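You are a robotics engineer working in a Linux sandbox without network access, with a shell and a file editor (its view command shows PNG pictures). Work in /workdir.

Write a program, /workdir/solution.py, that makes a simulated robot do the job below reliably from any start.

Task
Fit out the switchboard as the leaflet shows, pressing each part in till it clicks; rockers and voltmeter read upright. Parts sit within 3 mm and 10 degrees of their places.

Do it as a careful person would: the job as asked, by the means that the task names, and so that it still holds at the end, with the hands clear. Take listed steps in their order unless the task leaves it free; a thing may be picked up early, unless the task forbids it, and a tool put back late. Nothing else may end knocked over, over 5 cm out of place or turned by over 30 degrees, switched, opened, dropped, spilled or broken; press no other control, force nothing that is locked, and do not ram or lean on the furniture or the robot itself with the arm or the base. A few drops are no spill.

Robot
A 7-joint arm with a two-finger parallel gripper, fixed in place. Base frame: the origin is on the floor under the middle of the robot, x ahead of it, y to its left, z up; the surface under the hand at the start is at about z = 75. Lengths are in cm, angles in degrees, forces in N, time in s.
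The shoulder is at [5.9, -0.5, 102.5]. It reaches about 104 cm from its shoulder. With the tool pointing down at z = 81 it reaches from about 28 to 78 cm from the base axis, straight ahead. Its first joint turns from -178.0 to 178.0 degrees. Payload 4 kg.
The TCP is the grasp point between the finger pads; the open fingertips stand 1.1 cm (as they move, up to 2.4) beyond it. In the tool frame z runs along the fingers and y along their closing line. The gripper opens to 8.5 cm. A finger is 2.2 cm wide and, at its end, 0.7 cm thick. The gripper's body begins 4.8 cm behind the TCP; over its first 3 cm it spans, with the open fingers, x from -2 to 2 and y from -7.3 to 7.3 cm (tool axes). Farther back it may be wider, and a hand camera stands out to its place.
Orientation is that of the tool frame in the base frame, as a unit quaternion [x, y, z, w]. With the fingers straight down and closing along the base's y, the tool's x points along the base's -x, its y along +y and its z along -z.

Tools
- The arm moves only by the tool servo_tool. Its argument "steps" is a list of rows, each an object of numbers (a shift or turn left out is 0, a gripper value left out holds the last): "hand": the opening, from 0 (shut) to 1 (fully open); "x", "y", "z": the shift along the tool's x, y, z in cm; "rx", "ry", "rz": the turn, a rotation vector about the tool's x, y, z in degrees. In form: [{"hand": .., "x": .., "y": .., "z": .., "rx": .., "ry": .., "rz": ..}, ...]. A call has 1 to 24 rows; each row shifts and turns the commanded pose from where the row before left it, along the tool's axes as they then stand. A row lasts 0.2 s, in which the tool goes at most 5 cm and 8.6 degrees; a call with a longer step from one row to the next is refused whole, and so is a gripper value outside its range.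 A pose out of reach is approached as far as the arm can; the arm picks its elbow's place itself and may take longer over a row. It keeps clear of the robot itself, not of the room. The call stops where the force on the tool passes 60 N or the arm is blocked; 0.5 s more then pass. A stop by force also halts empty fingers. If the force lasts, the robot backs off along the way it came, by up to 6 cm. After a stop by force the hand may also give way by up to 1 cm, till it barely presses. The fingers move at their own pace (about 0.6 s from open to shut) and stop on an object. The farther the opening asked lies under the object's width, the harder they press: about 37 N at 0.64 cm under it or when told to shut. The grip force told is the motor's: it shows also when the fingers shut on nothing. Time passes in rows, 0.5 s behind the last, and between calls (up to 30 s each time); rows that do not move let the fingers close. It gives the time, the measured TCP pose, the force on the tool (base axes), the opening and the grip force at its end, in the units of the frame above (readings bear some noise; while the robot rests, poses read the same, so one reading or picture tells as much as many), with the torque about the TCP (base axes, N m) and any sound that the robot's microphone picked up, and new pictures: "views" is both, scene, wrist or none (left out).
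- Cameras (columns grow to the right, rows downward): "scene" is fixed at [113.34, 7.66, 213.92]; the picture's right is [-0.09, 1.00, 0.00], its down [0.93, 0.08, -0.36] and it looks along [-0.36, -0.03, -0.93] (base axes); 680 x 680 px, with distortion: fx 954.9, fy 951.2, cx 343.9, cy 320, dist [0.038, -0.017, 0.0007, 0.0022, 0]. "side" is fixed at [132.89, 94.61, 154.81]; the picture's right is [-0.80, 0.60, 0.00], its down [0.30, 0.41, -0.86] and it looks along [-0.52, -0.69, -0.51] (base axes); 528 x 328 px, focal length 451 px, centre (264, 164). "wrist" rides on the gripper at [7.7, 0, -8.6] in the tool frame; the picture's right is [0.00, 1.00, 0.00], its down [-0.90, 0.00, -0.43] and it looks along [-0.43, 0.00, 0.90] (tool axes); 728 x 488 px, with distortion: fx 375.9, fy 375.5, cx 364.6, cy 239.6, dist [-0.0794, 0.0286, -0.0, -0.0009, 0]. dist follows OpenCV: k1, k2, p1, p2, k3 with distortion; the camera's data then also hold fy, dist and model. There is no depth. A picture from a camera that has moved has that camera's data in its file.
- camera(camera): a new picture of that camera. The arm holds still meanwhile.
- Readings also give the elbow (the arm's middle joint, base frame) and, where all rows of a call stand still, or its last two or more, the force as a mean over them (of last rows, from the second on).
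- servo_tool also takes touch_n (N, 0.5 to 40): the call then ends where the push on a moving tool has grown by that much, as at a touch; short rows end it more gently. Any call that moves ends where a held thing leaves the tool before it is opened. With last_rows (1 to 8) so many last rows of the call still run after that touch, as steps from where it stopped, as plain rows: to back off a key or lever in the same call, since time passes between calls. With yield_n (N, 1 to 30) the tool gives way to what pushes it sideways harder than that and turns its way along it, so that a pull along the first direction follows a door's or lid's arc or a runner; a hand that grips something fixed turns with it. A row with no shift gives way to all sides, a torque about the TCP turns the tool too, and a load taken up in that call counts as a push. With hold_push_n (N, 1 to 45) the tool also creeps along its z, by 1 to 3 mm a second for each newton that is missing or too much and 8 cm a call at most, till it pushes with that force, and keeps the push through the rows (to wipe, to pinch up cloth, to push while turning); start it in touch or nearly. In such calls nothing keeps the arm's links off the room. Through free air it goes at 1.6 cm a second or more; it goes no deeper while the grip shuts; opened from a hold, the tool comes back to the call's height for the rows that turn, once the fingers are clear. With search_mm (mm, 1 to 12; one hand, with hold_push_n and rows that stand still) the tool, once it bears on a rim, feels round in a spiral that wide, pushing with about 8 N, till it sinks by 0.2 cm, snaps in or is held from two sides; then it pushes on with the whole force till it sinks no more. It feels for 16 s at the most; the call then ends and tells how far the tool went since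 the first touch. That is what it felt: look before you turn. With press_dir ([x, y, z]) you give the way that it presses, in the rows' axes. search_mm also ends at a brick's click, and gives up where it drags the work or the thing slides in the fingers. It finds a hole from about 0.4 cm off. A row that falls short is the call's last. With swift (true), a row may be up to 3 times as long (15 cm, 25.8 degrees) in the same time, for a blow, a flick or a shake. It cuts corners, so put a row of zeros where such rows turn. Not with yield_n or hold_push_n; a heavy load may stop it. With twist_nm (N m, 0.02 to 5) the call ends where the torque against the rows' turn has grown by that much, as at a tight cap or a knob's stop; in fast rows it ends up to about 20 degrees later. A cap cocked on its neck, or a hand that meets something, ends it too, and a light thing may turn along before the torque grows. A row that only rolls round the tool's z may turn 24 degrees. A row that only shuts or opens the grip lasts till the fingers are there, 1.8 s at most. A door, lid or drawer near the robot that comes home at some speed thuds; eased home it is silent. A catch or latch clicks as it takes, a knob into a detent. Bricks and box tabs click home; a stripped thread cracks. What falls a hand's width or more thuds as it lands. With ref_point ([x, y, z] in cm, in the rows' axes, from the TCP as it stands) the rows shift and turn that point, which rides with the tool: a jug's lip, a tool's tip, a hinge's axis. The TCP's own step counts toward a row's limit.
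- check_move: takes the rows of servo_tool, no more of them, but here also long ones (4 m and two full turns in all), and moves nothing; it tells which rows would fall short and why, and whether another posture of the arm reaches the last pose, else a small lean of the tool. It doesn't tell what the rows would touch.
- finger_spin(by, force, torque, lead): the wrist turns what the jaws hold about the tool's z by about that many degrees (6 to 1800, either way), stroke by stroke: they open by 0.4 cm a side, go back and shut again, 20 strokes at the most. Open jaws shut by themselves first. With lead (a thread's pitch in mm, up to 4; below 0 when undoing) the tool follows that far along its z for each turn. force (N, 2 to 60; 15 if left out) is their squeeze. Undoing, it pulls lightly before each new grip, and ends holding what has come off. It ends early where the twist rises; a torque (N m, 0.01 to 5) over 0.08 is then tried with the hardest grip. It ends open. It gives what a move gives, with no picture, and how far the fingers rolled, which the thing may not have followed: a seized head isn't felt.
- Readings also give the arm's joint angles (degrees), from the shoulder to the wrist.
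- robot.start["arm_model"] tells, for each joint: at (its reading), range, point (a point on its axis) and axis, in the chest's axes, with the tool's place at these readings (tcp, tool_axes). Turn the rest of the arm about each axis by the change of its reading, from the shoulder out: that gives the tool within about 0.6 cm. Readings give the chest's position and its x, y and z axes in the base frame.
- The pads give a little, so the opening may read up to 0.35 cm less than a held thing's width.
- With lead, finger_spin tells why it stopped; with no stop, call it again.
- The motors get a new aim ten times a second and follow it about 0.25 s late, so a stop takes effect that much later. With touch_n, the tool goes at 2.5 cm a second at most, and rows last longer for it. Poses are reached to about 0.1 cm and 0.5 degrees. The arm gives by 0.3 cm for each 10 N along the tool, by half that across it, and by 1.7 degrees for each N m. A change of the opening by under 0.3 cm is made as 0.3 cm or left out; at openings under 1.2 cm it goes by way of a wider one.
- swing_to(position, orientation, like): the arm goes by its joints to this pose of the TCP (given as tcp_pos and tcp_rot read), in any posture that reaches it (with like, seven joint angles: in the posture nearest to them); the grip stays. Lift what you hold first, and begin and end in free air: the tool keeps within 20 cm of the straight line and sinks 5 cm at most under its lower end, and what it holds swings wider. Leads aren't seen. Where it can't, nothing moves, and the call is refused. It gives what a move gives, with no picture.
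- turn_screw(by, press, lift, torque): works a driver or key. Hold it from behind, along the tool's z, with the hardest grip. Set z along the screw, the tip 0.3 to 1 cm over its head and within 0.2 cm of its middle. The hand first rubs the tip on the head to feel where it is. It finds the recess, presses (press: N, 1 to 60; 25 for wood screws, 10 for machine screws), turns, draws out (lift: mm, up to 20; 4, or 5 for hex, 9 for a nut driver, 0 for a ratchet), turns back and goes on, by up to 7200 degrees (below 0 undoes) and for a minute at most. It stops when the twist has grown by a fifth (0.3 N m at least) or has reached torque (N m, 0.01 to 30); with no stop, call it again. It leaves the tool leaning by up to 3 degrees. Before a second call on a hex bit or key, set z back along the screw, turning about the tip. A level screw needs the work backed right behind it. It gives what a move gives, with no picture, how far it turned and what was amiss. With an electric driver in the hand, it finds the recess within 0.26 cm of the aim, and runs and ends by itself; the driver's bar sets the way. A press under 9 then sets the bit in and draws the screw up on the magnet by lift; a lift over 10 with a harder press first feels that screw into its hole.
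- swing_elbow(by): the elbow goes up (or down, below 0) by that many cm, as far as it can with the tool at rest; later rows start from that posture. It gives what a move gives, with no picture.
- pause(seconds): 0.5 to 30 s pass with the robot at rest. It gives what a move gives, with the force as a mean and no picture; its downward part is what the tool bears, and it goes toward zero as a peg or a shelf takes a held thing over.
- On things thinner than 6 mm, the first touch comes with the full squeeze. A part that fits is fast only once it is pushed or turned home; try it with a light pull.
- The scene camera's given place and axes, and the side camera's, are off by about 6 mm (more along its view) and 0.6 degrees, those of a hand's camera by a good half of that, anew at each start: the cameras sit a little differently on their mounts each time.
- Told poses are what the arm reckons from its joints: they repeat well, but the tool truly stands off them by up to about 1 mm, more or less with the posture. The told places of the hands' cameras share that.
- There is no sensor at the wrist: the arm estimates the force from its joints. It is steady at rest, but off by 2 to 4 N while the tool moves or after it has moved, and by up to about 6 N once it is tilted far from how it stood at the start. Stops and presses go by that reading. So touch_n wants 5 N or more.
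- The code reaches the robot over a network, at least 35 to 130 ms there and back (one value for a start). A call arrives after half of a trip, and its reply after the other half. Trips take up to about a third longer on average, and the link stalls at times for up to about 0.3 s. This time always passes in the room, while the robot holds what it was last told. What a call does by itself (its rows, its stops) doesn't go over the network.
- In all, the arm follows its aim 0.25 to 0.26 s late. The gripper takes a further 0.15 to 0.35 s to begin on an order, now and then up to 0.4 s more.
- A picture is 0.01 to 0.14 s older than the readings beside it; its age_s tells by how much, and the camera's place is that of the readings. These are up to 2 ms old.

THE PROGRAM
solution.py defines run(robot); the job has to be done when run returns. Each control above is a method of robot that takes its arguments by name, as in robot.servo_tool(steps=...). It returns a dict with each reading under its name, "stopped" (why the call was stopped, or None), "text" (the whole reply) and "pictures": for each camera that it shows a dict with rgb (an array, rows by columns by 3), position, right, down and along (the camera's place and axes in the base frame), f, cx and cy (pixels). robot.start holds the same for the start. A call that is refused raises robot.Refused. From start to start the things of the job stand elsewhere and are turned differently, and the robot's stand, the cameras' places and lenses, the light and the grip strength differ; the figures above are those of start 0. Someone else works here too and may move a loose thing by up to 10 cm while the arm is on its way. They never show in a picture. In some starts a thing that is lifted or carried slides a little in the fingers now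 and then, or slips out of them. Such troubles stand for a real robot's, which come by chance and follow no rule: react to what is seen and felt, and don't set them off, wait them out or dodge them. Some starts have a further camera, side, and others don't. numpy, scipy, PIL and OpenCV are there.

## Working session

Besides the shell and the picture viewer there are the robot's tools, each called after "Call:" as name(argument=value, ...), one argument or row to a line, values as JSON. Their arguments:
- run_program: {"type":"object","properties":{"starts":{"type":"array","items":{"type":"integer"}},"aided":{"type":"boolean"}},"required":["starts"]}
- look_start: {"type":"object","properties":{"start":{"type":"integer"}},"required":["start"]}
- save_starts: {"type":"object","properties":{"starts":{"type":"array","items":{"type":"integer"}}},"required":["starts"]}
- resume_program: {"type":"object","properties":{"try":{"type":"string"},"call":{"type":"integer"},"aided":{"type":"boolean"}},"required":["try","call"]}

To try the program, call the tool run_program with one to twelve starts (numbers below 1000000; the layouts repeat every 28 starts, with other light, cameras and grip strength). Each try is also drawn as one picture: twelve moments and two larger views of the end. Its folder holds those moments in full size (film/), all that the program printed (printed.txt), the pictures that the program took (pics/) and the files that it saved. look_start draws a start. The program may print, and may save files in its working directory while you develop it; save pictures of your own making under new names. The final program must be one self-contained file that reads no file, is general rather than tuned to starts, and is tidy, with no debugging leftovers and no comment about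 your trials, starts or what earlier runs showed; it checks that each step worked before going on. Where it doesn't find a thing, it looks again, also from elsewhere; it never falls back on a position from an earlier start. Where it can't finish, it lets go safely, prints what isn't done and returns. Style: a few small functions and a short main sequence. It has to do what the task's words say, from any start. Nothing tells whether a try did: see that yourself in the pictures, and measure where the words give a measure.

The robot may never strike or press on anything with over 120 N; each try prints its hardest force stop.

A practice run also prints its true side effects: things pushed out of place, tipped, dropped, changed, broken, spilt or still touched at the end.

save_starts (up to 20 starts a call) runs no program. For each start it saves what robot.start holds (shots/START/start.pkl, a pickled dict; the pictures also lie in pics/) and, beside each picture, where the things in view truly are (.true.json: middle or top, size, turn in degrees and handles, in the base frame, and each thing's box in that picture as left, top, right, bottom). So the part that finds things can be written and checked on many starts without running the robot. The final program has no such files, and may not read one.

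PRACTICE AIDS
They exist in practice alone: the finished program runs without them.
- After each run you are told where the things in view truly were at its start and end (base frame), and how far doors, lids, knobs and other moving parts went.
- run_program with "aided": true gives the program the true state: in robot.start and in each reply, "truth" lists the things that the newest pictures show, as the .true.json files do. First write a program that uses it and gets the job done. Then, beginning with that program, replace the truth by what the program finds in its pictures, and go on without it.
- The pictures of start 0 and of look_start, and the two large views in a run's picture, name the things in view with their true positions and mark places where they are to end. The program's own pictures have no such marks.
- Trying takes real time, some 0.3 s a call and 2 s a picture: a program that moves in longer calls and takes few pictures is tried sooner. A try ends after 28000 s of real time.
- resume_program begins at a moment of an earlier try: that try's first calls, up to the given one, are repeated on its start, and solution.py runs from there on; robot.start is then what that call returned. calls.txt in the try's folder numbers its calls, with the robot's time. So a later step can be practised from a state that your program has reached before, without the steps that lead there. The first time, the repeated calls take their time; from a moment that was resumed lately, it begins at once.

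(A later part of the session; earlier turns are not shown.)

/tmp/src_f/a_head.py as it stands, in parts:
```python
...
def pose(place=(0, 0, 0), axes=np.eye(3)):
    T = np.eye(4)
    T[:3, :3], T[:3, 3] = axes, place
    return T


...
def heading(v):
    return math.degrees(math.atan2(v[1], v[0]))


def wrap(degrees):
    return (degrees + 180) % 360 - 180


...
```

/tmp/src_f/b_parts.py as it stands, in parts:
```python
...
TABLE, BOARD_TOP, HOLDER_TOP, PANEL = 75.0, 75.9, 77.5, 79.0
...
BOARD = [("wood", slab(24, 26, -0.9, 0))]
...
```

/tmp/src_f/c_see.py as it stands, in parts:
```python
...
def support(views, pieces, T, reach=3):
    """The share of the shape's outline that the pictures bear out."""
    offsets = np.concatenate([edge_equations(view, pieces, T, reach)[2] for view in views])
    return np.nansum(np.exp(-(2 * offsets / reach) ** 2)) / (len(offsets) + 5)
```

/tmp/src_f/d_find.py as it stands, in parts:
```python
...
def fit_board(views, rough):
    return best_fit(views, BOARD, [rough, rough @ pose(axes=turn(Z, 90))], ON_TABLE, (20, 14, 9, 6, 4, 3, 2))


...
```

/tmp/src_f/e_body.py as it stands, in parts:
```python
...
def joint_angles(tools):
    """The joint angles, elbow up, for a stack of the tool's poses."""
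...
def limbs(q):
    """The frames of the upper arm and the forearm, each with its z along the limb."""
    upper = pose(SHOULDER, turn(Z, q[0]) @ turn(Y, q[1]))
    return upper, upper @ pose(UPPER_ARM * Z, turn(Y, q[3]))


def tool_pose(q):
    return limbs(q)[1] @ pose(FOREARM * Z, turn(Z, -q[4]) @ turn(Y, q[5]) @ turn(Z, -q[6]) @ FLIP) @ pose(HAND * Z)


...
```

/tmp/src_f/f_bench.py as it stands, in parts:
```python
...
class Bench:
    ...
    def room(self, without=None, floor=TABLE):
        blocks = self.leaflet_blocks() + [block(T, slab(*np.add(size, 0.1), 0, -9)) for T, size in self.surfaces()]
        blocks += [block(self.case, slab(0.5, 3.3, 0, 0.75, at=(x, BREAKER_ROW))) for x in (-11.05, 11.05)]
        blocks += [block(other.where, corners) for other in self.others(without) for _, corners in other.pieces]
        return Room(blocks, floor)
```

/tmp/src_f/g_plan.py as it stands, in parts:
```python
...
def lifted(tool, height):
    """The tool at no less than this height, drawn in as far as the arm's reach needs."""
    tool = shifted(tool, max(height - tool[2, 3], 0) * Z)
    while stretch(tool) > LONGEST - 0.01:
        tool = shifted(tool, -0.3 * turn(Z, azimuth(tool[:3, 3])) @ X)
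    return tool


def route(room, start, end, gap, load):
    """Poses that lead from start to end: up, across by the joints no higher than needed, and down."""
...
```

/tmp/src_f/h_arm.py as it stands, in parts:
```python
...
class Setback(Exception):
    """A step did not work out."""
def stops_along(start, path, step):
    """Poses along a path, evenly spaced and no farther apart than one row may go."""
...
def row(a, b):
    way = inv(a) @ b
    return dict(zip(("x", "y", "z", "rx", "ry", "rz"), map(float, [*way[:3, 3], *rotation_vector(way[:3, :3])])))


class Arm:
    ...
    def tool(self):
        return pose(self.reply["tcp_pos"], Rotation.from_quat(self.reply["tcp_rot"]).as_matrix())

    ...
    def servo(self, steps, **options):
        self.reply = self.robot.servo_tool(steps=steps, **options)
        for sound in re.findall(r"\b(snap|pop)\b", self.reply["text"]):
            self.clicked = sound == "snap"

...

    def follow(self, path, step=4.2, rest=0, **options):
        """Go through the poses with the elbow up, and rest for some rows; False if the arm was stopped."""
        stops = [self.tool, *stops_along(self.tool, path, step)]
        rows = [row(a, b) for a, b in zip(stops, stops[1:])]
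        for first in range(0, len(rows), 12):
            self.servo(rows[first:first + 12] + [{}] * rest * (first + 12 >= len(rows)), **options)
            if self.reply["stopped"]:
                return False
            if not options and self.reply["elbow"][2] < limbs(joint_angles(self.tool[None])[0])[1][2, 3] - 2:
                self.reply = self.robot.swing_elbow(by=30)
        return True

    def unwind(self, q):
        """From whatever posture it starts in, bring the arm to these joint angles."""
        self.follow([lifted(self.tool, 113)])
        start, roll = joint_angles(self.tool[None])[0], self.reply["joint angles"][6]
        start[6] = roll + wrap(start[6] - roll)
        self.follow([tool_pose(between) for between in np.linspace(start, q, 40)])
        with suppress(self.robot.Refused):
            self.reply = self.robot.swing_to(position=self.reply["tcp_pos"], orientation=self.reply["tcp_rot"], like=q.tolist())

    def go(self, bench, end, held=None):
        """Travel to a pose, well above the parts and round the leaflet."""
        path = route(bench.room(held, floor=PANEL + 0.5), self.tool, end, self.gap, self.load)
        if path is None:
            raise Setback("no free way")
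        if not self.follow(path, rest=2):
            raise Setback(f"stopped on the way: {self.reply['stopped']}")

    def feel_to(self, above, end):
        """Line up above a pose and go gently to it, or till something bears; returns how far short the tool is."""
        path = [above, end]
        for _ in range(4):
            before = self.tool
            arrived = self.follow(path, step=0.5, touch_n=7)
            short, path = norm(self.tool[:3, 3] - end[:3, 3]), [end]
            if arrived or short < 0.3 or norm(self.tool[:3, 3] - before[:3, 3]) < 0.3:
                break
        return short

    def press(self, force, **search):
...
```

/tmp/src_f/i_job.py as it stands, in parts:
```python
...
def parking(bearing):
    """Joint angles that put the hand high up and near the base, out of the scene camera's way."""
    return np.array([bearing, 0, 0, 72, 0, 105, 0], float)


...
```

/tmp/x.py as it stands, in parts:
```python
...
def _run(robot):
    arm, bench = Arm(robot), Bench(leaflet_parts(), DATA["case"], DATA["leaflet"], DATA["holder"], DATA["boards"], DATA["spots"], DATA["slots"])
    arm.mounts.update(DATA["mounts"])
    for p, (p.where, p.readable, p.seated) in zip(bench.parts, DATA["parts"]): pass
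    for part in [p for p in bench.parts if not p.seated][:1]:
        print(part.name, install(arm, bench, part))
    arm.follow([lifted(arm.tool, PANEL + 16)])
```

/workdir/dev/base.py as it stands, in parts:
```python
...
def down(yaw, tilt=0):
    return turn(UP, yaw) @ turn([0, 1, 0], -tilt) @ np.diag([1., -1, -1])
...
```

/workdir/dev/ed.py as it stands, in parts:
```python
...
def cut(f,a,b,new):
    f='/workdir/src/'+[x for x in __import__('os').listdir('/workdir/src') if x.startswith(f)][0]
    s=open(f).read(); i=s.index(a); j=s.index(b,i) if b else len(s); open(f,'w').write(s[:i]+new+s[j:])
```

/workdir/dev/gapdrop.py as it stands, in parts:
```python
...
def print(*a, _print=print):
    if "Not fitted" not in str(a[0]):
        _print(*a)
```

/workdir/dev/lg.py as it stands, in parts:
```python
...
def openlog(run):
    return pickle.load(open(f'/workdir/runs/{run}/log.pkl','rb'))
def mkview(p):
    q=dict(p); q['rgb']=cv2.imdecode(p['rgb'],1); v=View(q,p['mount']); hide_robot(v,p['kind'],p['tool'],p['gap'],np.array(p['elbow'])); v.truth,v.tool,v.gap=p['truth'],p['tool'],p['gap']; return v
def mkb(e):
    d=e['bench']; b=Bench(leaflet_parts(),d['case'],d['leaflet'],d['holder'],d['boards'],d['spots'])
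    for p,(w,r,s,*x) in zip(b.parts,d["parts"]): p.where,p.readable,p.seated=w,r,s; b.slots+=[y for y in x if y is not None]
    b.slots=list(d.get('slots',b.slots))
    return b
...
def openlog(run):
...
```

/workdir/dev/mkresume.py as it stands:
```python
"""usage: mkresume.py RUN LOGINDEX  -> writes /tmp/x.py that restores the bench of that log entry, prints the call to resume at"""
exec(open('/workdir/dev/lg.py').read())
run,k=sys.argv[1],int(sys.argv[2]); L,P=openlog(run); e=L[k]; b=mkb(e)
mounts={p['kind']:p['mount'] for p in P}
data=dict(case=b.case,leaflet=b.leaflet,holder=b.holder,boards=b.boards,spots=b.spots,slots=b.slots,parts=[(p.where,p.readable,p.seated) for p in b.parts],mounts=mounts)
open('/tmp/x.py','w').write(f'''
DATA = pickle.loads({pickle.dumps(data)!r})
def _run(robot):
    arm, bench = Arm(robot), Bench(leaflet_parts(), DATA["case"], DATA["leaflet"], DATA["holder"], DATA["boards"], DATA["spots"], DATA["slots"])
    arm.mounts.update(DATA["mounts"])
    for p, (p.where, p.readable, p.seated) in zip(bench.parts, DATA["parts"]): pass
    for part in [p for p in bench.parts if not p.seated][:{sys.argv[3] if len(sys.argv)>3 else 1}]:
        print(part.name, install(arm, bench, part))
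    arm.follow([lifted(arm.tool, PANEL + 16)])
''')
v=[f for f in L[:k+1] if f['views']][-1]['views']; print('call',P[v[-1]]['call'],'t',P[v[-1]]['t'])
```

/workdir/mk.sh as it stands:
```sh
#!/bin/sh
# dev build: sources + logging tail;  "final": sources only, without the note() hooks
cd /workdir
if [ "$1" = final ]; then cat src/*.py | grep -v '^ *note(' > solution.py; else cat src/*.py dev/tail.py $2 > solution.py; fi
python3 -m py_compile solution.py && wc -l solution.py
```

```bash
cd /workdir && cat > /tmp/t.py <<'EOF'
exec(open('/workdir/dev/lg.py').read())
for run in ['034_start107','034_start101','034_start102','034_start111']:
    L,P=openlog(run)
    last=None
    print(run)
    for i,p in enumerate(P):
        for t in p['truth']:
            if 'board' in t['name'] and 'switch' not in t['name']:
                c=(t['name'],tuple(np.round(t['centre'],1).tolist()),round(t['yaw']))
                if c!=last: print(' ',i,p['t'],p['call'],c); last=c
    b=mkb(L[-1]); print(' ',[(B[:3,3],heading(B[:3,0])) for B in b.boards], b.holder[:3,3])
    if '107' in run:
        for k in (61,65,69):
            vs=[mkview(P[i]) for i in L[k]['views']]
            print(k,[support([v],BOARD,b.boards[0],8) for v in vs]); f=fit_board(vs,b.boards[0]); print(f.score,f.pose[:3,3],heading(f.pose[:3,0]))
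EOF
python /tmp/t.py; grep -n "def fit_board" -A22 src/d_find.py; grep -n "def support" -A14 src/c_see.py;  grep -n "def find_holder" -A14 src/d_find.py
```

```text
034_start107
  5 26.7 16 ('breaker board', (66.6, -29.0, 76.2), 45)
  7 33.8 21 ('rocker board', (26.5, -70.3, 75.4), 45)
  9 53.9 26 ('breaker board', (66.6, -29.0, 76.2), 45)
  15 89.9 53 ('rocker board', (26.5, -70.3, 75.4), 45)
  19 111.9 68 ('breaker board', (66.6, -29.0, 76.2), 45)
  25 149.3 95 ('rocker board', (26.5, -70.3, 75.4), 45)
  26 165.7 106 ('breaker board', (66.6, -29.0, 76.2), 45)
  35 227.7 146 ('rocker board', (26.5, -70.3, 75.4), 45)
  39 265.3 168 ('breaker board', (66.6, -29.0, 76.2), 45)
  40 290.4 180 ('breaker board', (66.1, -29.3, 76.2), 46)
  43 311.1 193 ('rocker board', (26.5, -70.3, 75.4), 45)
  44 331.6 205 ('breaker board', (66.1, -29.4, 76.2), 46)
  56 429.7 272 ('breaker board', (66.2, -29.4, 76.2), 46)
  [(array([ 66.69, -29.11,  75.9 ]), 45.48300177397855), (array([ 26.56, -70.43,  75.9 ]), 44.8400516595408)] [ 66.69 -29.11  77.5 ]
61 [np.float64(0.41109952446322945), np.float64(0.4393371188803008), np.float64(0.4629344315498553)]
0.5676481447107944 [ 66.29 -29.46  75.9 ] 45.64849137521418
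65 [np.float64(0.3670559272122771), np.float64(0.4495047488011875), np.float64(0.2406922423326621)]
0.8763644732379724 [ 66.25 -29.44  75.9 ] 45.53580211320967
69 [np.float64(0.40248612398797706), np.float64(0.35162963655404506), np.float64(0.8169420872756927)]
0.6341406361793356 [ 67.73 -29.34  75.9 ] 135.550403753005
034_start101
  5 28.8 17 ('breaker board', (65.1, -30.3, 76.2), 46)
  7 35.0 22 ('rocker board', (26.4, -71.6, 75.4), 45)
  9 56.2 27 ('breaker board', (65.1, -30.3, 76.2), 46)
  12 76.0 43 ('breaker board', (65.1, -30.3, 76.2), 45)
  19 133.4 76 ('rocker board', (26.4, -71.6, 75.4), 45)
  24 198.2 115 ('breaker board', (65.1, -30.3, 76.2), 45)
  27 220.0 131 ('breaker board', (65.1, -30.3, 76.2), 46)
  40 307.2 185 ('rocker board', (26.4, -71.6, 75.4), 45)
  41 333.9 201 ('breaker board', (65.1, -30.3, 76.2), 46)
  68 514.0 332 ('breaker board', (65.0, -30.3, 76.2), 46)
  [(array([ 65.11, -30.23,  75.9 ]), 45.731059188854594), (array([ 26.3, -71.5,  75.9]), 45.173479894950766)] [ 65.11 -30.23  77.5 ]
034_start102
  3 15.9 11 ('breaker board', (63.3, -26.5, 76.2), 45)
  7 33.6 21 ('rocker board', (23.0, -66.8, 75.4), 45)
  9 53.1 26 ('breaker board', (63.3, -26.5, 76.2), 45)
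  17 106.2 60 ('breaker board', (63.2, -26.4, 76.2), 45)
  35 223.4 137 ('breaker board', (63.2, -26.3, 76.2), 45)
  52 350.7 217 ('breaker board', (63.0, -26.6, 76.2), 45)
  76 524.2 324 ('breaker board', (62.9, -26.6, 76.2), 45)
  89 667.7 370 ('breaker board', (63.1, -26.4, 76.2), 45)
  [(array([ 63.49, -26.52,  75.9 ]), 45.1464904262823), (array([ 23.07, -66.92,  75.9 ]), 45.04803488045557)] [ 63.49 -26.52  77.5 ]
034_start111
  5 30.7 17 ('breaker board', (57.9, 21.0, 76.2), 90)
  7 36.6 22 ('rocker board', (58.5, -36.0, 75.4), 90)
  9 55.7 27 ('breaker board', (57.9, 21.0, 76.2), 90)
  12 77.5 43 ('breaker board', (57.8, 21.0, 76.2), 90)
  18 107.3 64 ('rocker board', (58.5, -36.0, 75.4), 90)
  19 149.9 83 ('breaker board', (57.8, 21.0, 76.2), 90)
  23 179.8 102 ('rocker board', (58.5, -36.0, 75.4), 90)
  24 213.9 119 ('breaker board', (57.8, 21.0, 76.2), 90)
  28 242.7 136 ('rocker board', (58.5, -36.0, 75.4), 90)
  29 274.0 154 ('breaker board', (57.8, 21.0, 76.2), 90)
  52 460.1 260 ('rocker board', (58.5, -36.0, 75.4), 90)
  53 477.1 271 ('breaker board', (57.7, 21.0, 76.2), 90)
  71 708.8 345 ('breaker board', (57.7, 21.1, 76.2), 90)
  84 819.2 405 ('breaker board', (57.6, 21.0, 76.2), 91)
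  [(array([57.68, 21.06, 75.9 ]), 90.39146874379433), (array([ 58.32, -35.78,  75.9 ]), 89.95711623470649)] [57.68 21.06 77.5 ]
96:def fit_board(views, rough):
97-    return best_fit(views, BOARD, [rough, rough @ pose(axes=turn(Z, 90))], ON_TABLE, (20, 14, 9, 6, 4, 3, 2))
98-
99-
100-def find_holder(views, boards):
101-    """The ridge along the middle of that board on which the breakers stand in a row."""
102-    tops = np.vstack([face((k * PITCH, -0.9, 1.7), (k * PITCH, 0.9, 1.7)) for k in range(-2, 3)])
103-    ridges = [shifted(board, (HOLDER_TOP - BOARD_TOP) * Z) for board in boards]
104-    return best(Fit(sum(view.shown(paint, apply(ridge, tops)).sum() for view in views for paint in ("red", "blue", "orange")), ridge)
105-                for ridge in ridges).pose
106-
107-
108-def find_spots(view, bench):
109-    """Level places on the mat and the boards: x, y, z and the distance from the leaflet or the table's edge."""
110-    points = grid(pose([*SHOULDER[:2], TABLE]), 190, 190, 1)
111-    low, high = bench.floor(points, -3), bench.floor(points, 3)
112-    table = ((view.shown("mat", points) > 0.5) | (high > TABLE)).astype(np.uint8)
113-    inland = cv2.distanceTransform(cv2.morphologyEx(table, cv2.MORPH_CLOSE, np.ones((9, 9))), cv2.DIST_L2, 5)
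114-    level = (low == high) & (high < PANEL) & (inland > 7)
115-    return np.dstack([points[..., :2], high, inland])[::4, ::4][level[::4, ::4]]
116-
117-
118-@lru_cache(maxsize=None)
213:def support(views, pieces, T, reach=3):
214-    """The share of the shape's outline that the pictures bear out."""
215-    offsets = np.concatenate([edge_equations(view, pieces, T, reach)[2] for view in views])
216-    return np.nansum(np.exp(-(2 * offsets / reach) ** 2)) / (len(offsets) + 5)
217-
100:def find_holder(views, boards):
101-    """The ridge along the middle of that board on which the breakers stand in a row."""
102-    tops = np.vstack([face((k * PITCH, -0.9, 1.7), (k * PITCH, 0.9, 1.7)) for k in range(-2, 3)])
103-    ridges = [shifted(board, (HOLDER_TOP - BOARD_TOP) * Z) for board in boards]
104-    return best(Fit(sum(view.shown(paint, apply(ridge, tops)).sum() for view in views for paint in ("red", "blue", "orange")), ridge)
105-                for ridge in ridges).pose
106-
107-
108-def find_spots(view, bench):
109-    """Level places on the mat and the boards: x, y, z and the distance from the leaflet or the table's edge."""
110-    points = grid(pose([*SHOULDER[:2], TABLE]), 190, 190, 1)
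111-    low, high = bench.floor(points, -3), bench.floor(points, 3)
112-    table = ((view.shown("mat", points) > 0.5) | (high > TABLE)).astype(np.uint8)
113-    inland = cv2.distanceTransform(cv2.morphologyEx(table, cv2.MORPH_CLOSE, np.ones((9, 9))), cv2.DIST_L2, 5)
114-    level = (low == high) & (high < PANEL) & (inland > 7)
```

```bash
cd /workdir && cat > /tmp/e.py <<'EOF'
exec(open('/workdir/dev/ed.py').read())
cut('h_','    def follow(self, path','    def feel_to(','''    def follow(self, path, step=4.2, rest=0, **options):
        """Go through the poses with the elbow up, and rest for some rows; False if the arm was stopped."""
        stops = [self.tool, *stops_along(self.tool, path, step)]
        rows = [row(a, b) for a, b in zip(stops, stops[1:])]
        twist, bend = joint_angles(np.array(stops))[:, 4:6].T
        delicate = not options and ((abs(twist) > 45) & (bend < 55)).any()    # a sagging elbow would flip the wrist over
        count, sag = (3, 0.7) if delicate else (12, 2)
        for first in range(0, len(rows), count):
            self.servo(rows[first:first + count] + [{}] * rest * (first + count >= len(rows)), **options)
            if self.reply["stopped"]:
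                return False
            if not options and self.reply["elbow"][2] < limbs(joint_angles(self.tool[None])[0])[1][2, 3] - sag:
                self.reply = self.robot.swing_elbow(by=30)
        return True

    def mend_posture(self):
        """High above the table, take the posture that the plans reckon with: elbow up, wrist bent down."""
        self.follow([lifted(self.tool, 113)])
        with suppress(self.robot.Refused):
            self.reply = self.robot.swing_to(position=self.reply["tcp_pos"], orientation=self.reply["tcp_rot"],
                                             like=joint_angles(self.tool[None])[0].tolist())

    def unwind(self, q):
        """From whatever posture it starts in, bring the arm to these joint angles."""
        self.follow([lifted(self.tool, 113)])
        start, roll = joint_angles(self.tool[None])[0], self.reply["joint angles"][6]
        start[6] = roll + wrap(start[6] - roll)
        self.follow([tool_pose(between) for between in np.linspace(start, q, 40)])
        self.mend_posture()

    def go(self, bench, end, held=None):
        """Travel to a pose, well above the parts and round the leaflet."""
        if self.reply["joint angles"][5] < 0:
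            self.mend_posture()
        path = route(bench.room(held, floor=PANEL + 0.5), self.tool, end, self.gap, self.load)
        if path is None:
            raise Setback("no free way")
        if not self.follow(path, rest=2) or norm(self.tool[:3, 3] - end[:3, 3]) > 2:
            raise Setback(f"the arm fell short: {self.reply['stopped'] or 'a joint is at its limit'}")

''')
EOF
cat dev/ed.py; python /tmp/e.py; diff /tmp/src_f/h_arm.py src/h_arm.py; ./mk.sh >/dev/null; python - <<'EOF'
exec(open('/workdir/dev/lg.py').read())
print(tool_pose(parking(0))[:3,3])
EOF
```

```text
def sub(f,a,b):
    f='/workdir/src/'+[x for x in __import__('os').listdir('/workdir/src') if x.startswith(f)][0]
    s=open(f).read(); assert s.count(a)==1,(f,a,s.count(a)); open(f,'w').write(s.replace(a,b))


def cut(f,a,b,new):
    f='/workdir/src/'+[x for x in __import__('os').listdir('/workdir/src') if x.startswith(f)][0]
    s=open(f).read(); i=s.index(a); j=s.index(b,i) if b else len(s); open(f,'w').write(s[:i]+new+s[j:])
55,56c55,59
<         for first in range(0, len(rows), 12):
<             self.servo(rows[first:first + 12] + [{}] * rest * (first + 12 >= len(rows)), **options)
---
>         twist, bend = joint_angles(np.array(stops))[:, 4:6].T
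>         delicate = not options and ((abs(twist) > 45) & (bend < 55)).any()    # a sagging elbow would flip the wrist over
>         count, sag = (3, 0.7) if delicate else (12, 2)
>         for first in range(0, len(rows), count):
>             self.servo(rows[first:first + count] + [{}] * rest * (first + count >= len(rows)), **options)
59c62
<             if not options and self.reply["elbow"][2] < limbs(joint_angles(self.tool[None])[0])[1][2, 3] - 2:
---
>             if not options and self.reply["elbow"][2] < limbs(joint_angles(self.tool[None])[0])[1][2, 3] - sag:
62a66,72
>     def mend_posture(self):
>         """High above the table, take the posture that the plans reckon with: elbow up, wrist bent down."""
>         self.follow([lifted(self.tool, 113)])
>         with suppress(self.robot.Refused):
>             self.reply = self.robot.swing_to(position=self.reply["tcp_pos"], orientation=self.reply["tcp_rot"],
>                                              like=joint_angles(self.tool[None])[0].tolist())
> 
69,70c79
<         with suppress(self.robot.Refused):
<             self.reply = self.robot.swing_to(position=self.reply["tcp_pos"], orientation=self.reply["tcp_rot"], like=q.tolist())
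---
>         self.mend_posture()
73a83,84
>         if self.reply["joint angles"][5] < 0:
>             self.mend_posture()
77,78c88,89
<         if not self.follow(path, rest=2):
<             raise Setback(f"stopped on the way: {self.reply['stopped']}")
---
>         if not self.follow(path, rest=2) or norm(self.tool[:3, 3] - end[:3, 3]) > 2:
>             raise Setback(f"the arm fell short: {self.reply['stopped'] or 'a joint is at its limit'}")
[ 37.51   0.   123.38]
```

```bash
cd /workdir && python dev/mkresume.py 034_start103 95 && cp /tmp/x.py /tmp/x103.py && python dev/mkresume.py 034_start104 80 && sed -i 's/if not p.seated\]\[:1\]/if p.name == "blue breaker"]/' /tmp/x.py /tmp/x103.py && ./mk.sh dev /tmp/x.py
```

```text
call 413 t 674.4
call 356 t 582.5
1804 solution.py
```

Call:
resume_program(
  try="034_start104",
  call=356,
)

```text
start 104: the program ran to its end; ended at 668 s after 65 calls; force stops 0; side effects: none; picture: runs/037_start104/film.png
truly, at the start (base frame, cm): switchboard case middle [62.0, 3.6, 77.3], turned 90.0 degrees; round voltmeter middle [58.0, -26.0, 77.4], turned 90.0 degrees; black power outlet middle [66.9, -15.0, 77.4], turned 79.0 degrees; red outlet cap middle [65.5, -22.0, 76.8], turned 90.0 degrees; green rocker middle [48.8, -16.5, 77.1], turned 74.0 degrees; white rocker middle [52.2, -28.5, 77.1], turned 93.0 degrees; blue rocker middle [49.9, -23.3, 77.1], turned -17.0 degrees; red rocker middle [55.5, -18.2, 77.1], turned -1.0 degrees; yellow rocker middle [51.7, -34.6, 77.1], turned -46.0 degrees; orange breaker middle [58.0, 35.3, 77.5], turned 88.0 degrees; orange breaker middle [57.8, 26.5, 77.5], turned 88.0 degrees; red breaker middle [57.7, 22.1, 77.5], turned 88.0 degrees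; red breaker middle [58.2, 39.7, 77.5], turned 88.0 degrees; blue breaker middle [57.9, 30.9, 77.5], turned 88.0 degrees; clear breaker cover middle [44.6, 40.4, 76.8], turned 54.0 degrees; breaker board middle [57.9, 30.9, 76.2], turned 88.0 degrees
truly, at the end (base frame, cm): switchboard case middle [62.0, 3.6, 77.3], turned 90.0 degrees; round voltmeter middle [58.0, -26.0, 77.4], turned 90.0 degrees; black power outlet middle [66.9, -15.0, 77.4], turned 79.0 degrees; red outlet cap middle [65.5, -22.0, 76.8], turned 90.0 degrees; green rocker middle [48.8, -16.5, 77.1], turned 74.0 degrees; white rocker middle [52.2, -28.5, 77.1], turned 93.0 degrees; blue rocker middle [49.9, -23.3, 77.1], turned -17.0 degrees; red rocker middle [55.5, -18.2, 77.1], turned -1.0 degrees; yellow rocker middle [51.7, -34.6, 77.1], turned -46.0 degrees; orange breaker middle [68.4, -0.8, 79.2], turned 90.0 degrees; orange breaker middle [68.4, -5.2, 79.2], turned 90.0 degrees; red breaker middle [68.5, 8.0, 79.2], turned 90.0 degrees; red breaker middle [68.4, 3.6, 79.2], turned 91.0 degrees; blue breaker middle [68.5, 12.4, 79.2], turned 89.0 degrees; clear breaker cover middle [44.7, 40.3, 76.8], turned 54.0 degrees; breaker board middle [57.8, 30.7, 76.2], turned 88.0 degrees
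blue breaker True
t 667.8 pics 8
```

```bash
cd /workdir && cut -c1-170 runs/037_start104/trace.txt; ./mk.sh dev /tmp/x103.py
```

```text
 584.1    #1 servo_tool n=5  p=[62.53 19.99 85.32] F=[0.7 3.  0.5] gap=8.51 el=135 j3=-2 j7=66 
 585.8    #3 servo_tool n=5  p=[58.42 29.31 85.38] F=[ 0.1  2.2 -0.2] gap=8.51 el=135 j3=-3 j7=63 
 585.8 update 0 blue breaker size 22 cpu 0.5 seen ?
 585.8 PLAN 1 blue breaker mat X w0.7+1.5 tilt 38>52 readable False tip [0.   0.04 1.12] pick [61.55 30.6  78.8 ] place [55.89 30.66 79.96] cpu 0.6
 588.4    #5 servo_tool n=1  p=[58.41 29.32 85.37] F=[ 0.2  0.8 -0.2] gap=2.15 el=135 j3=-3 j7=63 
 589.6    #6 servo_tool n=3  p=[55.84 29.49 84.86] F=[-2.5  1.7 -1.5] gap=2.15 el=135 j3=1 j7=66 
 590.7    #7 servo_tool n=3  p=[55.01 28.75 84.07] F=[-0.9  1.6  1.2] gap=2.15 el=134 j3=6 j7=72 
 591.9    #8 servo_tool n=3  p=[55.97 28.13 84.23] F=[-0.2  0.7  0.7] gap=2.15 el=133 j3=9 j7=76 
 593.8    #9 servo_tool n=3  p=[58.63 28.53 83.66] F=[-0.8 -0.2 -1. ] gap=2.15 el=131 j3=13 j7=80 
 595.4    #10 servo_tool n=5  p=[61.51 30.56 81.86] F=[ 1.2 -0.2  0. ] gap=2.15 el=127 j3=19 j7=80 
 596.9    #11 swing_elbow n=0 {'by': 30} p=[61.5  30.55 81.88] F=[-0.3  1.1  1.1] gap=2.15 el=128 j3=11 j7=74 
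 596.9 hover 2 sup 0.56 ?
 596.9 refit 3 ?
 598.9    #13 servo_tool n=7 {'touch_n': 7} p=[61.56 30.68 78.8 ] F=[0.6 0.  1.1] gap=2.15 el=126 j3=12 j7=71 
 600.1    #14 servo_tool n=1  p=[61.56 30.68 78.79] F=[0.6 0.  1.1] gap=0.7 el=126 j3=12 j7=71 
 601.8    #15 servo_tool n=2  p=[61.62 30.7  81.7 ] F=[ 0.1 -0.3  0.5] gap=0.7 el=128 j3=11 j7=74 
 603.3    #16 servo_tool n=3  p=[61.71 29.62 83.84] F=[0.2 2.6 1.1] gap=0.67 el=129 j3=18 j7=55 
 604.4    #17 servo_tool n=3  p=[61.7  28.7  84.01] F=[-2.1  1.4  0. ] gap=0.67 el=128 j3=28 j7=30 
 606.0    #18 swing_elbow n=0 {'by': 30} p=[61.73 28.76 84.09] F=[-0.4  0.  -0.4] gap=0.67 el=129 j3=8 j7=18 
 607.3    #19 servo_tool n=3  p=[61.42 28.39 84.22] F=[-0.6  1.3  1.7] gap=0.67 el=129 j3=16 j7=-12 
 608.5    #20 servo_tool n=3  p=[60.96 28.43 84.35] F=[1.1 0.1 0.4] gap=0.67 el=129 j3=26 j7=-42 
 609.5    #21 swing_elbow n=0 {'by': 30} p=[60.97 28.45 84.38] F=[-1.3  0.   0.6] gap=0.67 el=130 j3=19 j7=-45 
 610.6    #22 servo_tool n=3  p=[60.03 28.85 84.53] F=[-0.7  2.3  0.6] gap=0.67 el=129 j3=26 j7=-77 
 611.7    #23 swing_elbow n=0 {'by': 30} p=[60.07 28.83 84.54] F=[-1.6  0.8  1.3] gap=0.67 el=130 j3=20 j7=-78 
 612.9    #24 servo_tool n=3  p=[58.78 29.49 84.73] F=[-2.3  1.4  1.1] gap=0.67 el=131 j3=23 j7=-113 
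 613.9    #25 swing_elbow n=0 {'by': 30} p=[58.78 29.47 84.76] F=[-0.3  1.8  2.1] gap=0.67 el=131 j3=16 j7=-112 
 615.1    #26 servo_tool n=3  p=[56.97 30.23 84.9 ] F=[ 0.   2.9 -1. ] gap=0.67 el=132 j3=11 j7=-143 
 616.4    #27 servo_tool n=4  p=[55.87 30.64 82.94] F=[ 0.1 -0.3  1.8] gap=0.67 el=132 j3=8 j7=-162 
 616.4 carried 4 sup 0.34 case 0.92 ?
 618.4    #29 servo_tool n=6 {'touch_n': 7} p=[55.99 30.64 81.12] F=[-0.4  0.5  0.9] gap=0.67 el=130 j3=7 j7=-164 stopped in row 6: the force on the tool changed by as mu
 619.5    #30 servo_tool n=2 {'touch_n': 7} p=[55.97 30.68 81.08] F=[-0.2  1.5  0.1] gap=0.67 el=130 j3=6 j7=-165 stopped in row 2: the force on the tool changed by as mu
 621.1    #31 servo_tool n=5 {'hold_push_n': 9} p=[55.9  30.69 80.1 ] F=[-2.1  1.4  4.6] gap=0.67 el=129 j3=6 j7=-167 
 622.6    #32 servo_tool n=5 {'hold_push_n': 3} p=[55.9  30.69 80.1 ] F=[-1.4  1.5  3.7] gap=0.67 el=129 j3=6 j7=-166 
 624.1    #33 servo_tool n=1  p=[55.92 30.64 80.06] F=[-1.1  2.5  1.1] gap=1.48 el=129 j3=6 j7=-166 
 625.2    #34 servo_tool n=3  p=[55.9  30.66 83.05] F=[-0.5  0.4  1.3] gap=1.48 el=132 j3=6 j7=-161 
 626.8    #35 servo_tool n=1  p=[55.9  30.67 83.03] F=[-0.4  0.4  1.2] gap=8.47 el=132 j3=6 j7=-161 
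 628.3    #36 servo_tool n=3  p=[54.84 22.16 84.63] F=[-0.4  0.6 -0.6] gap=8.47 el=135 j3=7 j7=-113 
 629.6    #37 servo_tool n=3  p=[50.86 17.45 84.18] F=[-0.5 -0.4  0.2] gap=8.47 el=136 j3=-11 j7=-73 
 630.7    #38 servo_tool n=3  p=[46.88 18.36 84.78] F=[-0.3  1.1  0.6] gap=8.47 el=137 j3=-28 j7=-41 
 631.8    #39 swing_elbow n=0 {'by': 30} p=[46.87 18.39 84.78] F=[1.1 0.5 1.5] gap=8.47 el=137 j3=-22 j7=-38 
 633.1    #40 servo_tool n=3  p=[46.4  23.42 85.4 ] F=[ 0.  -0.4 -0.3] gap=8.47 el=136 j3=-35 j7=-12 
 634.5    #41 swing_elbow n=0 {'by': 30} p=[46.38 23.47 85.35] F=[ 0.3  0.9 -0.5] gap=8.47 el=138 j3=-18 j7=1 
 635.7    #42 servo_tool n=3  p=[50.57 28.88 85.92] F=[-0.5  0.8 -0.1] gap=8.47 el=136 j3=-31 j7=23 
 637.7    #43 swing_elbow n=0 {'by': 30} p=[50.51 28.86 85.93] F=[-0.3  0.   2.2] gap=8.47 el=138 j3=-3 j7=52 
 638.9    #44 servo_tool n=3  p=[52.68 30.13 86.07] F=[0.6 0.3 0.7] gap=8.47 el=137 j3=-10 j7=62 
 640.5    #46 servo_tool n=5  p=[57.42 21.13 86.04] F=[-0.2  0.5  1.3] gap=8.47 el=137 j3=-8 j7=65 
 640.5 update 5 blue breaker size 22 cpu 0.4 seen ?
 640.5 PLAN 6 blue breaker seat Y w2.0+1.5 tilt 0>0 readable True tip [-0.   0.   0.8] pick [57.79 30.57 80.58] place [68.45 12.36 82.23] cpu 0.2
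 642.6    #48 servo_tool n=1  p=[57.41 21.15 86.06] F=[-0.2  0.5  1.3] gap=3.51 el=137 j3=-8 j7=65 
 644.7    #49 servo_tool n=8  p=[57.78 30.58 83.6 ] F=[-0.4  0.4  0. ] gap=3.51 el=129 j3=2 j7=59 
 644.7 hover 7 sup 0.47 ?
 644.7 refit 8 ?
 646.8    #51 servo_tool n=7 {'touch_n': 7} p=[57.8  30.55 80.56] F=[-0.6  0.3  1.2] gap=3.51 el=128 j3=3 j7=60 
 647.9    #52 servo_tool n=1  p=[57.8  30.55 80.57] F=[-0.3  0.3  1.2] gap=2.0 el=128 j3=3 j7=60 
 649.1    #53 servo_tool n=3  p=[57.78 30.5  83.62] F=[-1.   0.9 -1. ] gap=2.0 el=129 j3=3 j7=60 
 652.1    #54 servo_tool n=12  p=[63.66 22.62 85.42] F=[-0.1  0.7  0.8] gap=2.0 el=128 j3=22 j7=-5 
 655.0    #55 servo_tool n=12  p=[68.16 13.18 86.17] F=[-0.4 -0.9  0.5] gap=2.0 el=125 j3=41 j7=-76 
 656.9    #56 swing_elbow n=0 {'by': 30} p=[68.17 13.21 86.19] F=[-1.5  1.4  0.7] gap=2.0 el=127 j3=10 j7=-90 
 658.0    #57 servo_tool n=3  p=[68.45 12.39 85.2 ] F=[-0.8  2.   1.8] gap=2.0 el=127 j3=11 j7=-96 
 658.0 carried 9 sup 0.60 case 0.86 ?
 659.9    #59 servo_tool n=6 {'touch_n': 7} p=[68.46 12.43 82.51] F=[0.9 4.4 1.1] gap=2.0 el=126 j3=11 j7=-96 
 661.4    #60 servo_tool n=5 {'hold_push_n': 9} p=[68.52 12.46 82.37] F=[-3.3  2.5  9.5] gap=2.0 el=126 j3=11 j7=-96 
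 663.0    #61 servo_tool n=5 {'hold_push_n': 26} p=[68.47 12.49 82.26] F=[-11.3   1.3  25.9] gap=2.0 el=126 j3=11 j7=-96 heard: snap 
 664.5    #62 servo_tool n=5 {'hold_push_n': 4} p=[68.46 12.49 82.26] F=[-2.3  3.1  3.8] gap=2.0 el=126 j3=12 j7=-96 
 665.7    #63 servo_tool n=1  p=[68.45 12.3  82.08] F=[ 0.2 -1.3  0.8] gap=2.81 el=126 j3=11 j7=-96 
 666.6    #64 servo_tool n=2  p=[68.49 12.32 85.11] F=[-0.6  0.1 -1.8] gap=2.81 el=127 j3=12 j7=-96 
 667.8    #65 servo_tool n=3  p=[68.44 12.31 95.02] F=[-2.  -0.3  0.2] gap=2.81 el=129 j3=13 j7=-97 
1804 solution.py
```

Call:
resume_program(
  try="034_start103",
  call=413,
)

```text
start 103: the program ran to its end; ended at 810 s after 89 calls; force stops 0; side effects: none; picture: runs/038_start103/film.png
truly, at the start (base frame, cm): switchboard case middle [68.3, 9.3, 77.3], turned -88.0 degrees; round voltmeter middle [58.0, -21.0, 77.4], turned 90.0 degrees; black power outlet middle [74.4, -10.9, 76.7], turned 90.0 degrees; red outlet cap middle [66.0, -14.4, 76.8], turned -128.0 degrees; green rocker middle [51.2, -12.0, 77.1], turned -100.0 degrees; white rocker middle [56.1, -26.9, 77.1], turned 50.0 degrees; blue rocker middle [50.5, -17.3, 77.1], turned -70.0 degrees; red rocker middle [58.8, -7.1, 76.8], turned 162.0 degrees; yellow rocker middle [44.3, -27.1, 76.8], turned -164.0 degrees; orange breaker middle [57.1, 41.1, 77.5], turned 91.0 degrees; orange breaker middle [57.3, 32.3, 77.5], turned 91.0 degrees; red breaker middle [57.4, 27.9, 77.5], turned 91.0 degrees; red breaker middle [57.1, 45.5, 77.5], turned 91.0 degrees; blue breaker middle [57.2, 36.7, 77.5], turned 91.0 degrees; clear breaker cover middle [48.7, 36.5, 77.3], turned 91.0 degrees; switchboard leaflet middle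 [31.1, 12.4, 88.3], turned 89.0 degrees
truly, at the end (base frame, cm): switchboard case middle [68.3, 9.3, 77.3], turned -88.0 degrees; round voltmeter middle [58.0, -21.0, 77.4], turned 90.0 degrees; black power outlet middle [74.4, -10.9, 76.7], turned 90.0 degrees; red outlet cap middle [66.0, -14.4, 76.8], turned -128.0 degrees; green rocker middle [51.2, -12.0, 77.1], turned -100.0 degrees; white rocker middle [56.1, -26.9, 77.1], turned 50.0 degrees; blue rocker middle [50.5, -17.3, 77.1], turned -70.0 degrees; red rocker middle [58.8, -7.1, 76.8], turned 162.0 degrees; yellow rocker middle [44.3, -27.1, 76.8], turned -164.0 degrees; orange breaker middle [61.7, 17.9, 79.2], turned 92.0 degrees; orange breaker middle [61.8, 13.5, 79.2], turned -88.0 degrees; red breaker middle [61.9, 9.1, 79.2], turned -89.0 degrees; red breaker middle [62.0, 4.7, 79.2], turned -88.0 degrees; blue breaker middle [62.2, 0.3, 79.2], turned 92.0 degrees; clear breaker cover middle [48.7, 36.5, 77.3], turned 91.0 degrees; rocker board middle [58.5, -21.0, 75.4], turned 90.0 degrees
blue breaker: the arm fell short: a joint is at its limit
blue breaker True
t 810.0 pics 8
```

```bash
cd /workdir && cut -c1-170 runs/038_start103/trace.txt | head -75
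```

```text
 675.8    #1 servo_tool n=3  p=[58.35 29.37 84.69] F=[-1.3 -1.2 -0.2] gap=8.48 el=134 j3=-15 j7=53 
 677.7    #3 servo_tool n=5  p=[62.52 20.13 84.76] F=[-1.2 -0.3  0. ] gap=8.48 el=134 j3=-13 j7=53 
 677.7 update 0 blue breaker size 22 cpu 0.0 seen ?
 677.7 PLAN 1 blue breaker mat Y w2.0+1.5 tilt 45>45 readable False tip [0.6  0.   0.68] pick [61.34 29.43 78.57] place [62.09  2.65 81.4 ] cpu 0.9
 680.2    #5 servo_tool n=1  p=[62.51 20.15 84.76] F=[-1.2 -0.3  0. ] gap=3.51 el=134 j3=-13 j7=53 
 681.5    #6 servo_tool n=3  p=[57.96 16.85 84.19] F=[-1.7  0.8 -0.3] gap=3.51 el=136 j3=7 j7=27 
 682.9    #7 servo_tool n=3  p=[58.18 14.41 84.31] F=[-2.1  1.4 -0.1] gap=3.51 el=135 j3=27 j7=1 
 684.1    #8 swing_elbow n=0 {'by': 30} p=[58.2  14.4  84.31] F=[-1.8  1.5  0.5] gap=3.51 el=136 j3=21 j7=-6 
 685.4    #9 servo_tool n=3  p=[61.23 17.88 85.58] F=[-2.1  0.7  0.1] gap=3.51 el=133 j3=38 j7=-28 
 687.3    #10 swing_elbow n=0 {'by': 30} p=[61.2  17.91 85.49] F=[-1.6  2.   0.2] gap=3.51 el=135 j3=24 j7=-53 
 688.5    #11 servo_tool n=3  p=[61.77 27.52 83.78] F=[-0.1  1.   0.8] gap=3.51 el=129 j3=44 j7=-73 
 693.5    #12 swing_elbow n=0 {'by': 30} p=[61.73 27.51 83.77] F=[-1.6  0.2  0.7] gap=3.51 el=133 j3=19 j7=40 
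 694.8    #13 servo_tool n=3  p=[61.35 29.39 81.55] F=[-2.5  0.9 -0.3] gap=3.51 el=132 j3=7 j7=30 
 694.8 hover 2 sup 0.83 ?
 694.8 refit 3 ?
 696.8    #15 servo_tool n=6 {'touch_n': 7} p=[61.35 29.4  78.64] F=[-1.5  1.3  1. ] gap=3.51 el=130 j3=4 j7=24 
 698.0    #16 servo_tool n=1  p=[61.34 29.4  78.65] F=[-1.5  1.2  1.3] gap=2.0 el=130 j3=4 j7=24 
 699.3    #17 servo_tool n=3  p=[61.33 29.4  81.63] F=[-1.6  1.1  0.2] gap=2.0 el=132 j3=7 j7=29 
 700.9    #18 servo_tool n=3  p=[61.27 29.4  93.4 ] F=[-1.6  0.8  0.4] gap=2.0 el=138 j3=6 j7=74 
 702.1    #19 servo_tool n=3  p=[ 61.14  29.46 105.22] F=[-1.8  2.3 -0.2] gap=2.0 el=141 j3=-14 j7=103 
 703.3    #20 servo_tool n=2  p=[ 61.18  29.48 113.03] F=[-1.7  1.3 -1.1] gap=2.0 el=142 j3=-19 j7=116 
 703.3 REFUSED swing_to it found no way there; nothing moved
 707.5    #21 servo_tool n=12  p=[64.92 12.45 95.45] F=[-0.9  1.9  2.1] gap=2.0 el=122 j3=-74 j7=175 
 708.6    #22 swing_elbow n=0 {'by': 30} p=[64.92 12.45 95.46] F=[-1.1  2.   2.2] gap=2.0 el=123 j3=-74 j7=175 
 709.4    #23 servo_tool n=7  p=[64.92 12.45 95.45] F=[-1.   1.9  2.2] gap=2.0 el=122 j3=-74 j7=175 
 710.4    #24 swing_elbow n=0 {'by': 30} p=[64.92 12.45 95.45] F=[-1.   2.   2.1] gap=2.0 el=122 j3=-74 j7=175 
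 710.4 SETBACK blue breaker <run_path>.Setback: the arm fell short: a joint is at its limit
 711.2    #25 servo_tool n=1  p=[64.92 12.45 95.45] F=[-0.9  1.9  2.1] gap=2.0 el=122 j3=-74 j7=175 
 712.1    #26 swing_elbow n=0 {'by': 30} p=[64.92 12.45 95.46] F=[-1.   2.   2.3] gap=2.0 el=122 j3=-74 j7=175 
 713.1    #27 servo_tool n=5  p=[64.94 12.37 95.83] F=[-1.   1.6  0.9] gap=2.0 el=123 j3=-74 j7=175 
 714.1    #28 swing_elbow n=0 {'by': 30} p=[64.94 12.38 95.81] F=[-0.9  1.6  1. ] gap=2.0 el=123 j3=-74 j7=175 
 714.1 REFUSED swing_to it found no way there; nothing moved
 715.4    #29 servo_tool n=3  p=[67.77 12.42 93.29] F=[-2.4  1.  -0.2] gap=2.0 el=123 j3=-66 j7=150 
 718.0    #30 swing_elbow n=0 {'by': 30} p=[67.77 12.47 93.34] F=[-2.4  2.7  0.3] gap=2.0 el=132 j3=-14 j7=156 
 719.3    #31 servo_tool n=3  p=[69.86 15.27 90.16] F=[-2.   1.3 -0.4] gap=2.0 el=131 j3=3 j7=123 
 720.8    #32 servo_tool n=3  p=[69.5  21.07 86.87] F=[-0.3  1.  -0.2] gap=2.0 el=130 j3=22 j7=84 
 721.9    #33 swing_elbow n=0 {'by': 30} p=[69.51 21.07 86.9 ] F=[-1.2  1.5  0.3] gap=2.0 el=130 j3=15 j7=83 
 724.0    #34 servo_tool n=3  p=[64.97 27.15 84.13] F=[-2.1  0.6  1.8] gap=2.0 el=132 j3=3 j7=49 
 725.4    #35 servo_tool n=4  p=[61.3  29.48 81.56] F=[-3.   1.3 -0.7] gap=2.0 el=132 j3=-3 j7=35 
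 725.4 carried 4 sup 0.26 case 0.94 ?
 727.6    #37 servo_tool n=7 {'touch_n': 7} p=[61.39 29.39 78.79] F=[-2.6  1.6  3.4] gap=2.0 el=130 j3=-4 j7=29 
 728.8    #38 servo_tool n=1  p=[61.34 29.37 78.48] F=[-1.9  1.4  0.2] gap=3.16 el=130 j3=-4 j7=29 
 730.0    #39 servo_tool n=3  p=[61.29 29.44 81.49] F=[-1.6  1.3 -0.2] gap=3.16 el=132 j3=-2 j7=35 
 731.6    #40 servo_tool n=1  p=[61.29 29.44 81.49] F=[-1.6  1.3 -0.1] gap=8.53 el=132 j3=-2 j7=35 
 733.0    #41 servo_tool n=3  p=[61.28 29.43 93.31] F=[-1.4  0.9 -0.5] gap=8.53 el=138 j3=-5 j7=72 
 734.4    #42 servo_tool n=3  p=[ 61.4   29.35 105.1 ] F=[-2.   0.9  0.1] gap=8.53 el=141 j3=-20 j7=102 
 735.4    #43 servo_tool n=2  p=[ 61.37  29.31 113.03] F=[-1.2  1.3  0.6] gap=8.53 el=142 j3=-25 j7=116 
 745.3    #44 swing_to n=0  p=[ 61.4   29.36 113.  ] F=[-2.5  0.3  0.1] gap=8.53 el=142 j3=2 j7=-56 
 748.8    #45 servo_tool n=14  p=[57.15 25.18 84.73] F=[-3.   0.7  0.3] gap=8.53 el=131 j3=-41 j7=55 
 751.2    #46 swing_elbow n=0 {'by': 30} p=[57.18 25.18 84.69] F=[-2.3 -0.6 -0.2] gap=8.53 el=134 j3=-8 j7=87 
 753.1    #48 servo_tool n=5  p=[67.36 22.85 84.74] F=[-2.  -0.6 -0.4] gap=8.53 el=129 j3=-3 j7=80 
 753.1 update 5 blue breaker size 22 cpu 0.7 seen ?
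 753.1 PLAN 6 blue breaker mat Y w2.0+1.5 tilt 45>45 readable False tip [-0.6   0.    0.68] pick [61.49 29.42 78.57] place [62.09  2.65 81.4 ] cpu 0.8
 756.1    #50 servo_tool n=1  p=[67.34 22.85 84.74] F=[-1.9 -0.6 -0.5] gap=3.51 el=129 j3=-3 j7=80 
 757.5    #51 servo_tool n=3  p=[63.88 18.71 84.61] F=[-1.2  0.8 -0.2] gap=3.51 el=131 j3=12 j7=57 
 758.9    #52 servo_tool n=3  p=[62.45 14.2  84.85] F=[-1.   0.1  1.9] gap=3.51 el=132 j3=25 j7=35 
 760.1    #53 swing_elbow n=0 {'by': 30} p=[62.47 14.19 84.84] F=[-0.3  0.1  1.6] gap=3.51 el=132 j3=17 j7=29 
 761.5    #54 servo_tool n=3  p=[63.43 12.12 85.25] F=[-2.4  1.2  1.5] gap=3.51 el=132 j3=32 j7=5 
 763.2    #55 swing_elbow n=0 {'by': 30} p=[63.45 12.09 85.26] F=[-1.7  0.6  0.7] gap=3.51 el=133 j3=9 j7=-14 
 764.6    #56 servo_tool n=3  p=[65.42 15.27 84.63] F=[-0.4  0.1  0.7] gap=3.51 el=132 j3=27 j7=-45 
 765.9    #57 swing_elbow n=0 {'by': 30} p=[65.4  15.22 84.58] F=[-0.9  1.6  1.7] gap=3.51 el=132 j3=20 j7=-53 
 767.1    #58 servo_tool n=3  p=[64.21 24.23 83.81] F=[-1.3  0.   0.3] gap=3.51 el=128 j3=44 j7=-77 
 770.1    #59 swing_elbow n=0 {'by': 30} p=[64.32 24.21 83.9 ] F=[-2.2  1.  -0.3] gap=3.51 el=132 j3=18 j7=-118 
 771.9    #60 servo_tool n=4  p=[61.53 29.47 81.55] F=[-2.6  1.   0.3] gap=3.51 el=132 j3=-2 j7=-146 
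 771.9 hover 7 sup 0.86 ?
 771.9 refit 8 ?
 773.9    #62 servo_tool n=6 {'touch_n': 7} p=[61.48 29.36 78.53] F=[-2.   0.9 -0.2] gap=3.51 el=130 j3=-4 j7=-150 
 775.1    #63 servo_tool n=1  p=[61.48 29.37 78.54] F=[-1.7  1.1 -0.2] gap=2.0 el=130 j3=-4 j7=-150 
 776.3    #64 servo_tool n=3  p=[61.51 29.37 81.55] F=[-2.2  1.6  0. ] gap=2.0 el=132 j3=-1 j7=-145 
 777.6    #65 servo_tool n=3  p=[66.3  25.25 84.  ] F=[-2.9  2.1 -0.2] gap=2.0 el=131 j3=7 j7=-120 
 778.9    #66 servo_tool n=3  p=[69.84 19.15 84.5 ] F=[-1.5  1.1  1.3] gap=2.0 el=129 j3=13 j7=-90 
 780.1    #67 servo_tool n=3  p=[70.81 13.32 83.96] F=[-2.2  1.6  0.2] gap=2.0 el=127 j3=11 j7=-59 
 781.3    #68 servo_tool n=3  p=[69.84  8.47 84.4 ] F=[-1.2  2.9  0.6] gap=2.0 el=126 j3=7 j7=-29 
 782.5    #69 servo_tool n=3  p=[67.63  4.92 84.88] F=[-1.9  0.5  1.4] gap=2.0 el=126 j3=2 j7=-1 
 783.8    #70 servo_tool n=3  p=[64.73  3.02 85.17] F=[-0.8  1.3  0. ] gap=2.0 el=126 j3=-4 j7=24 
```

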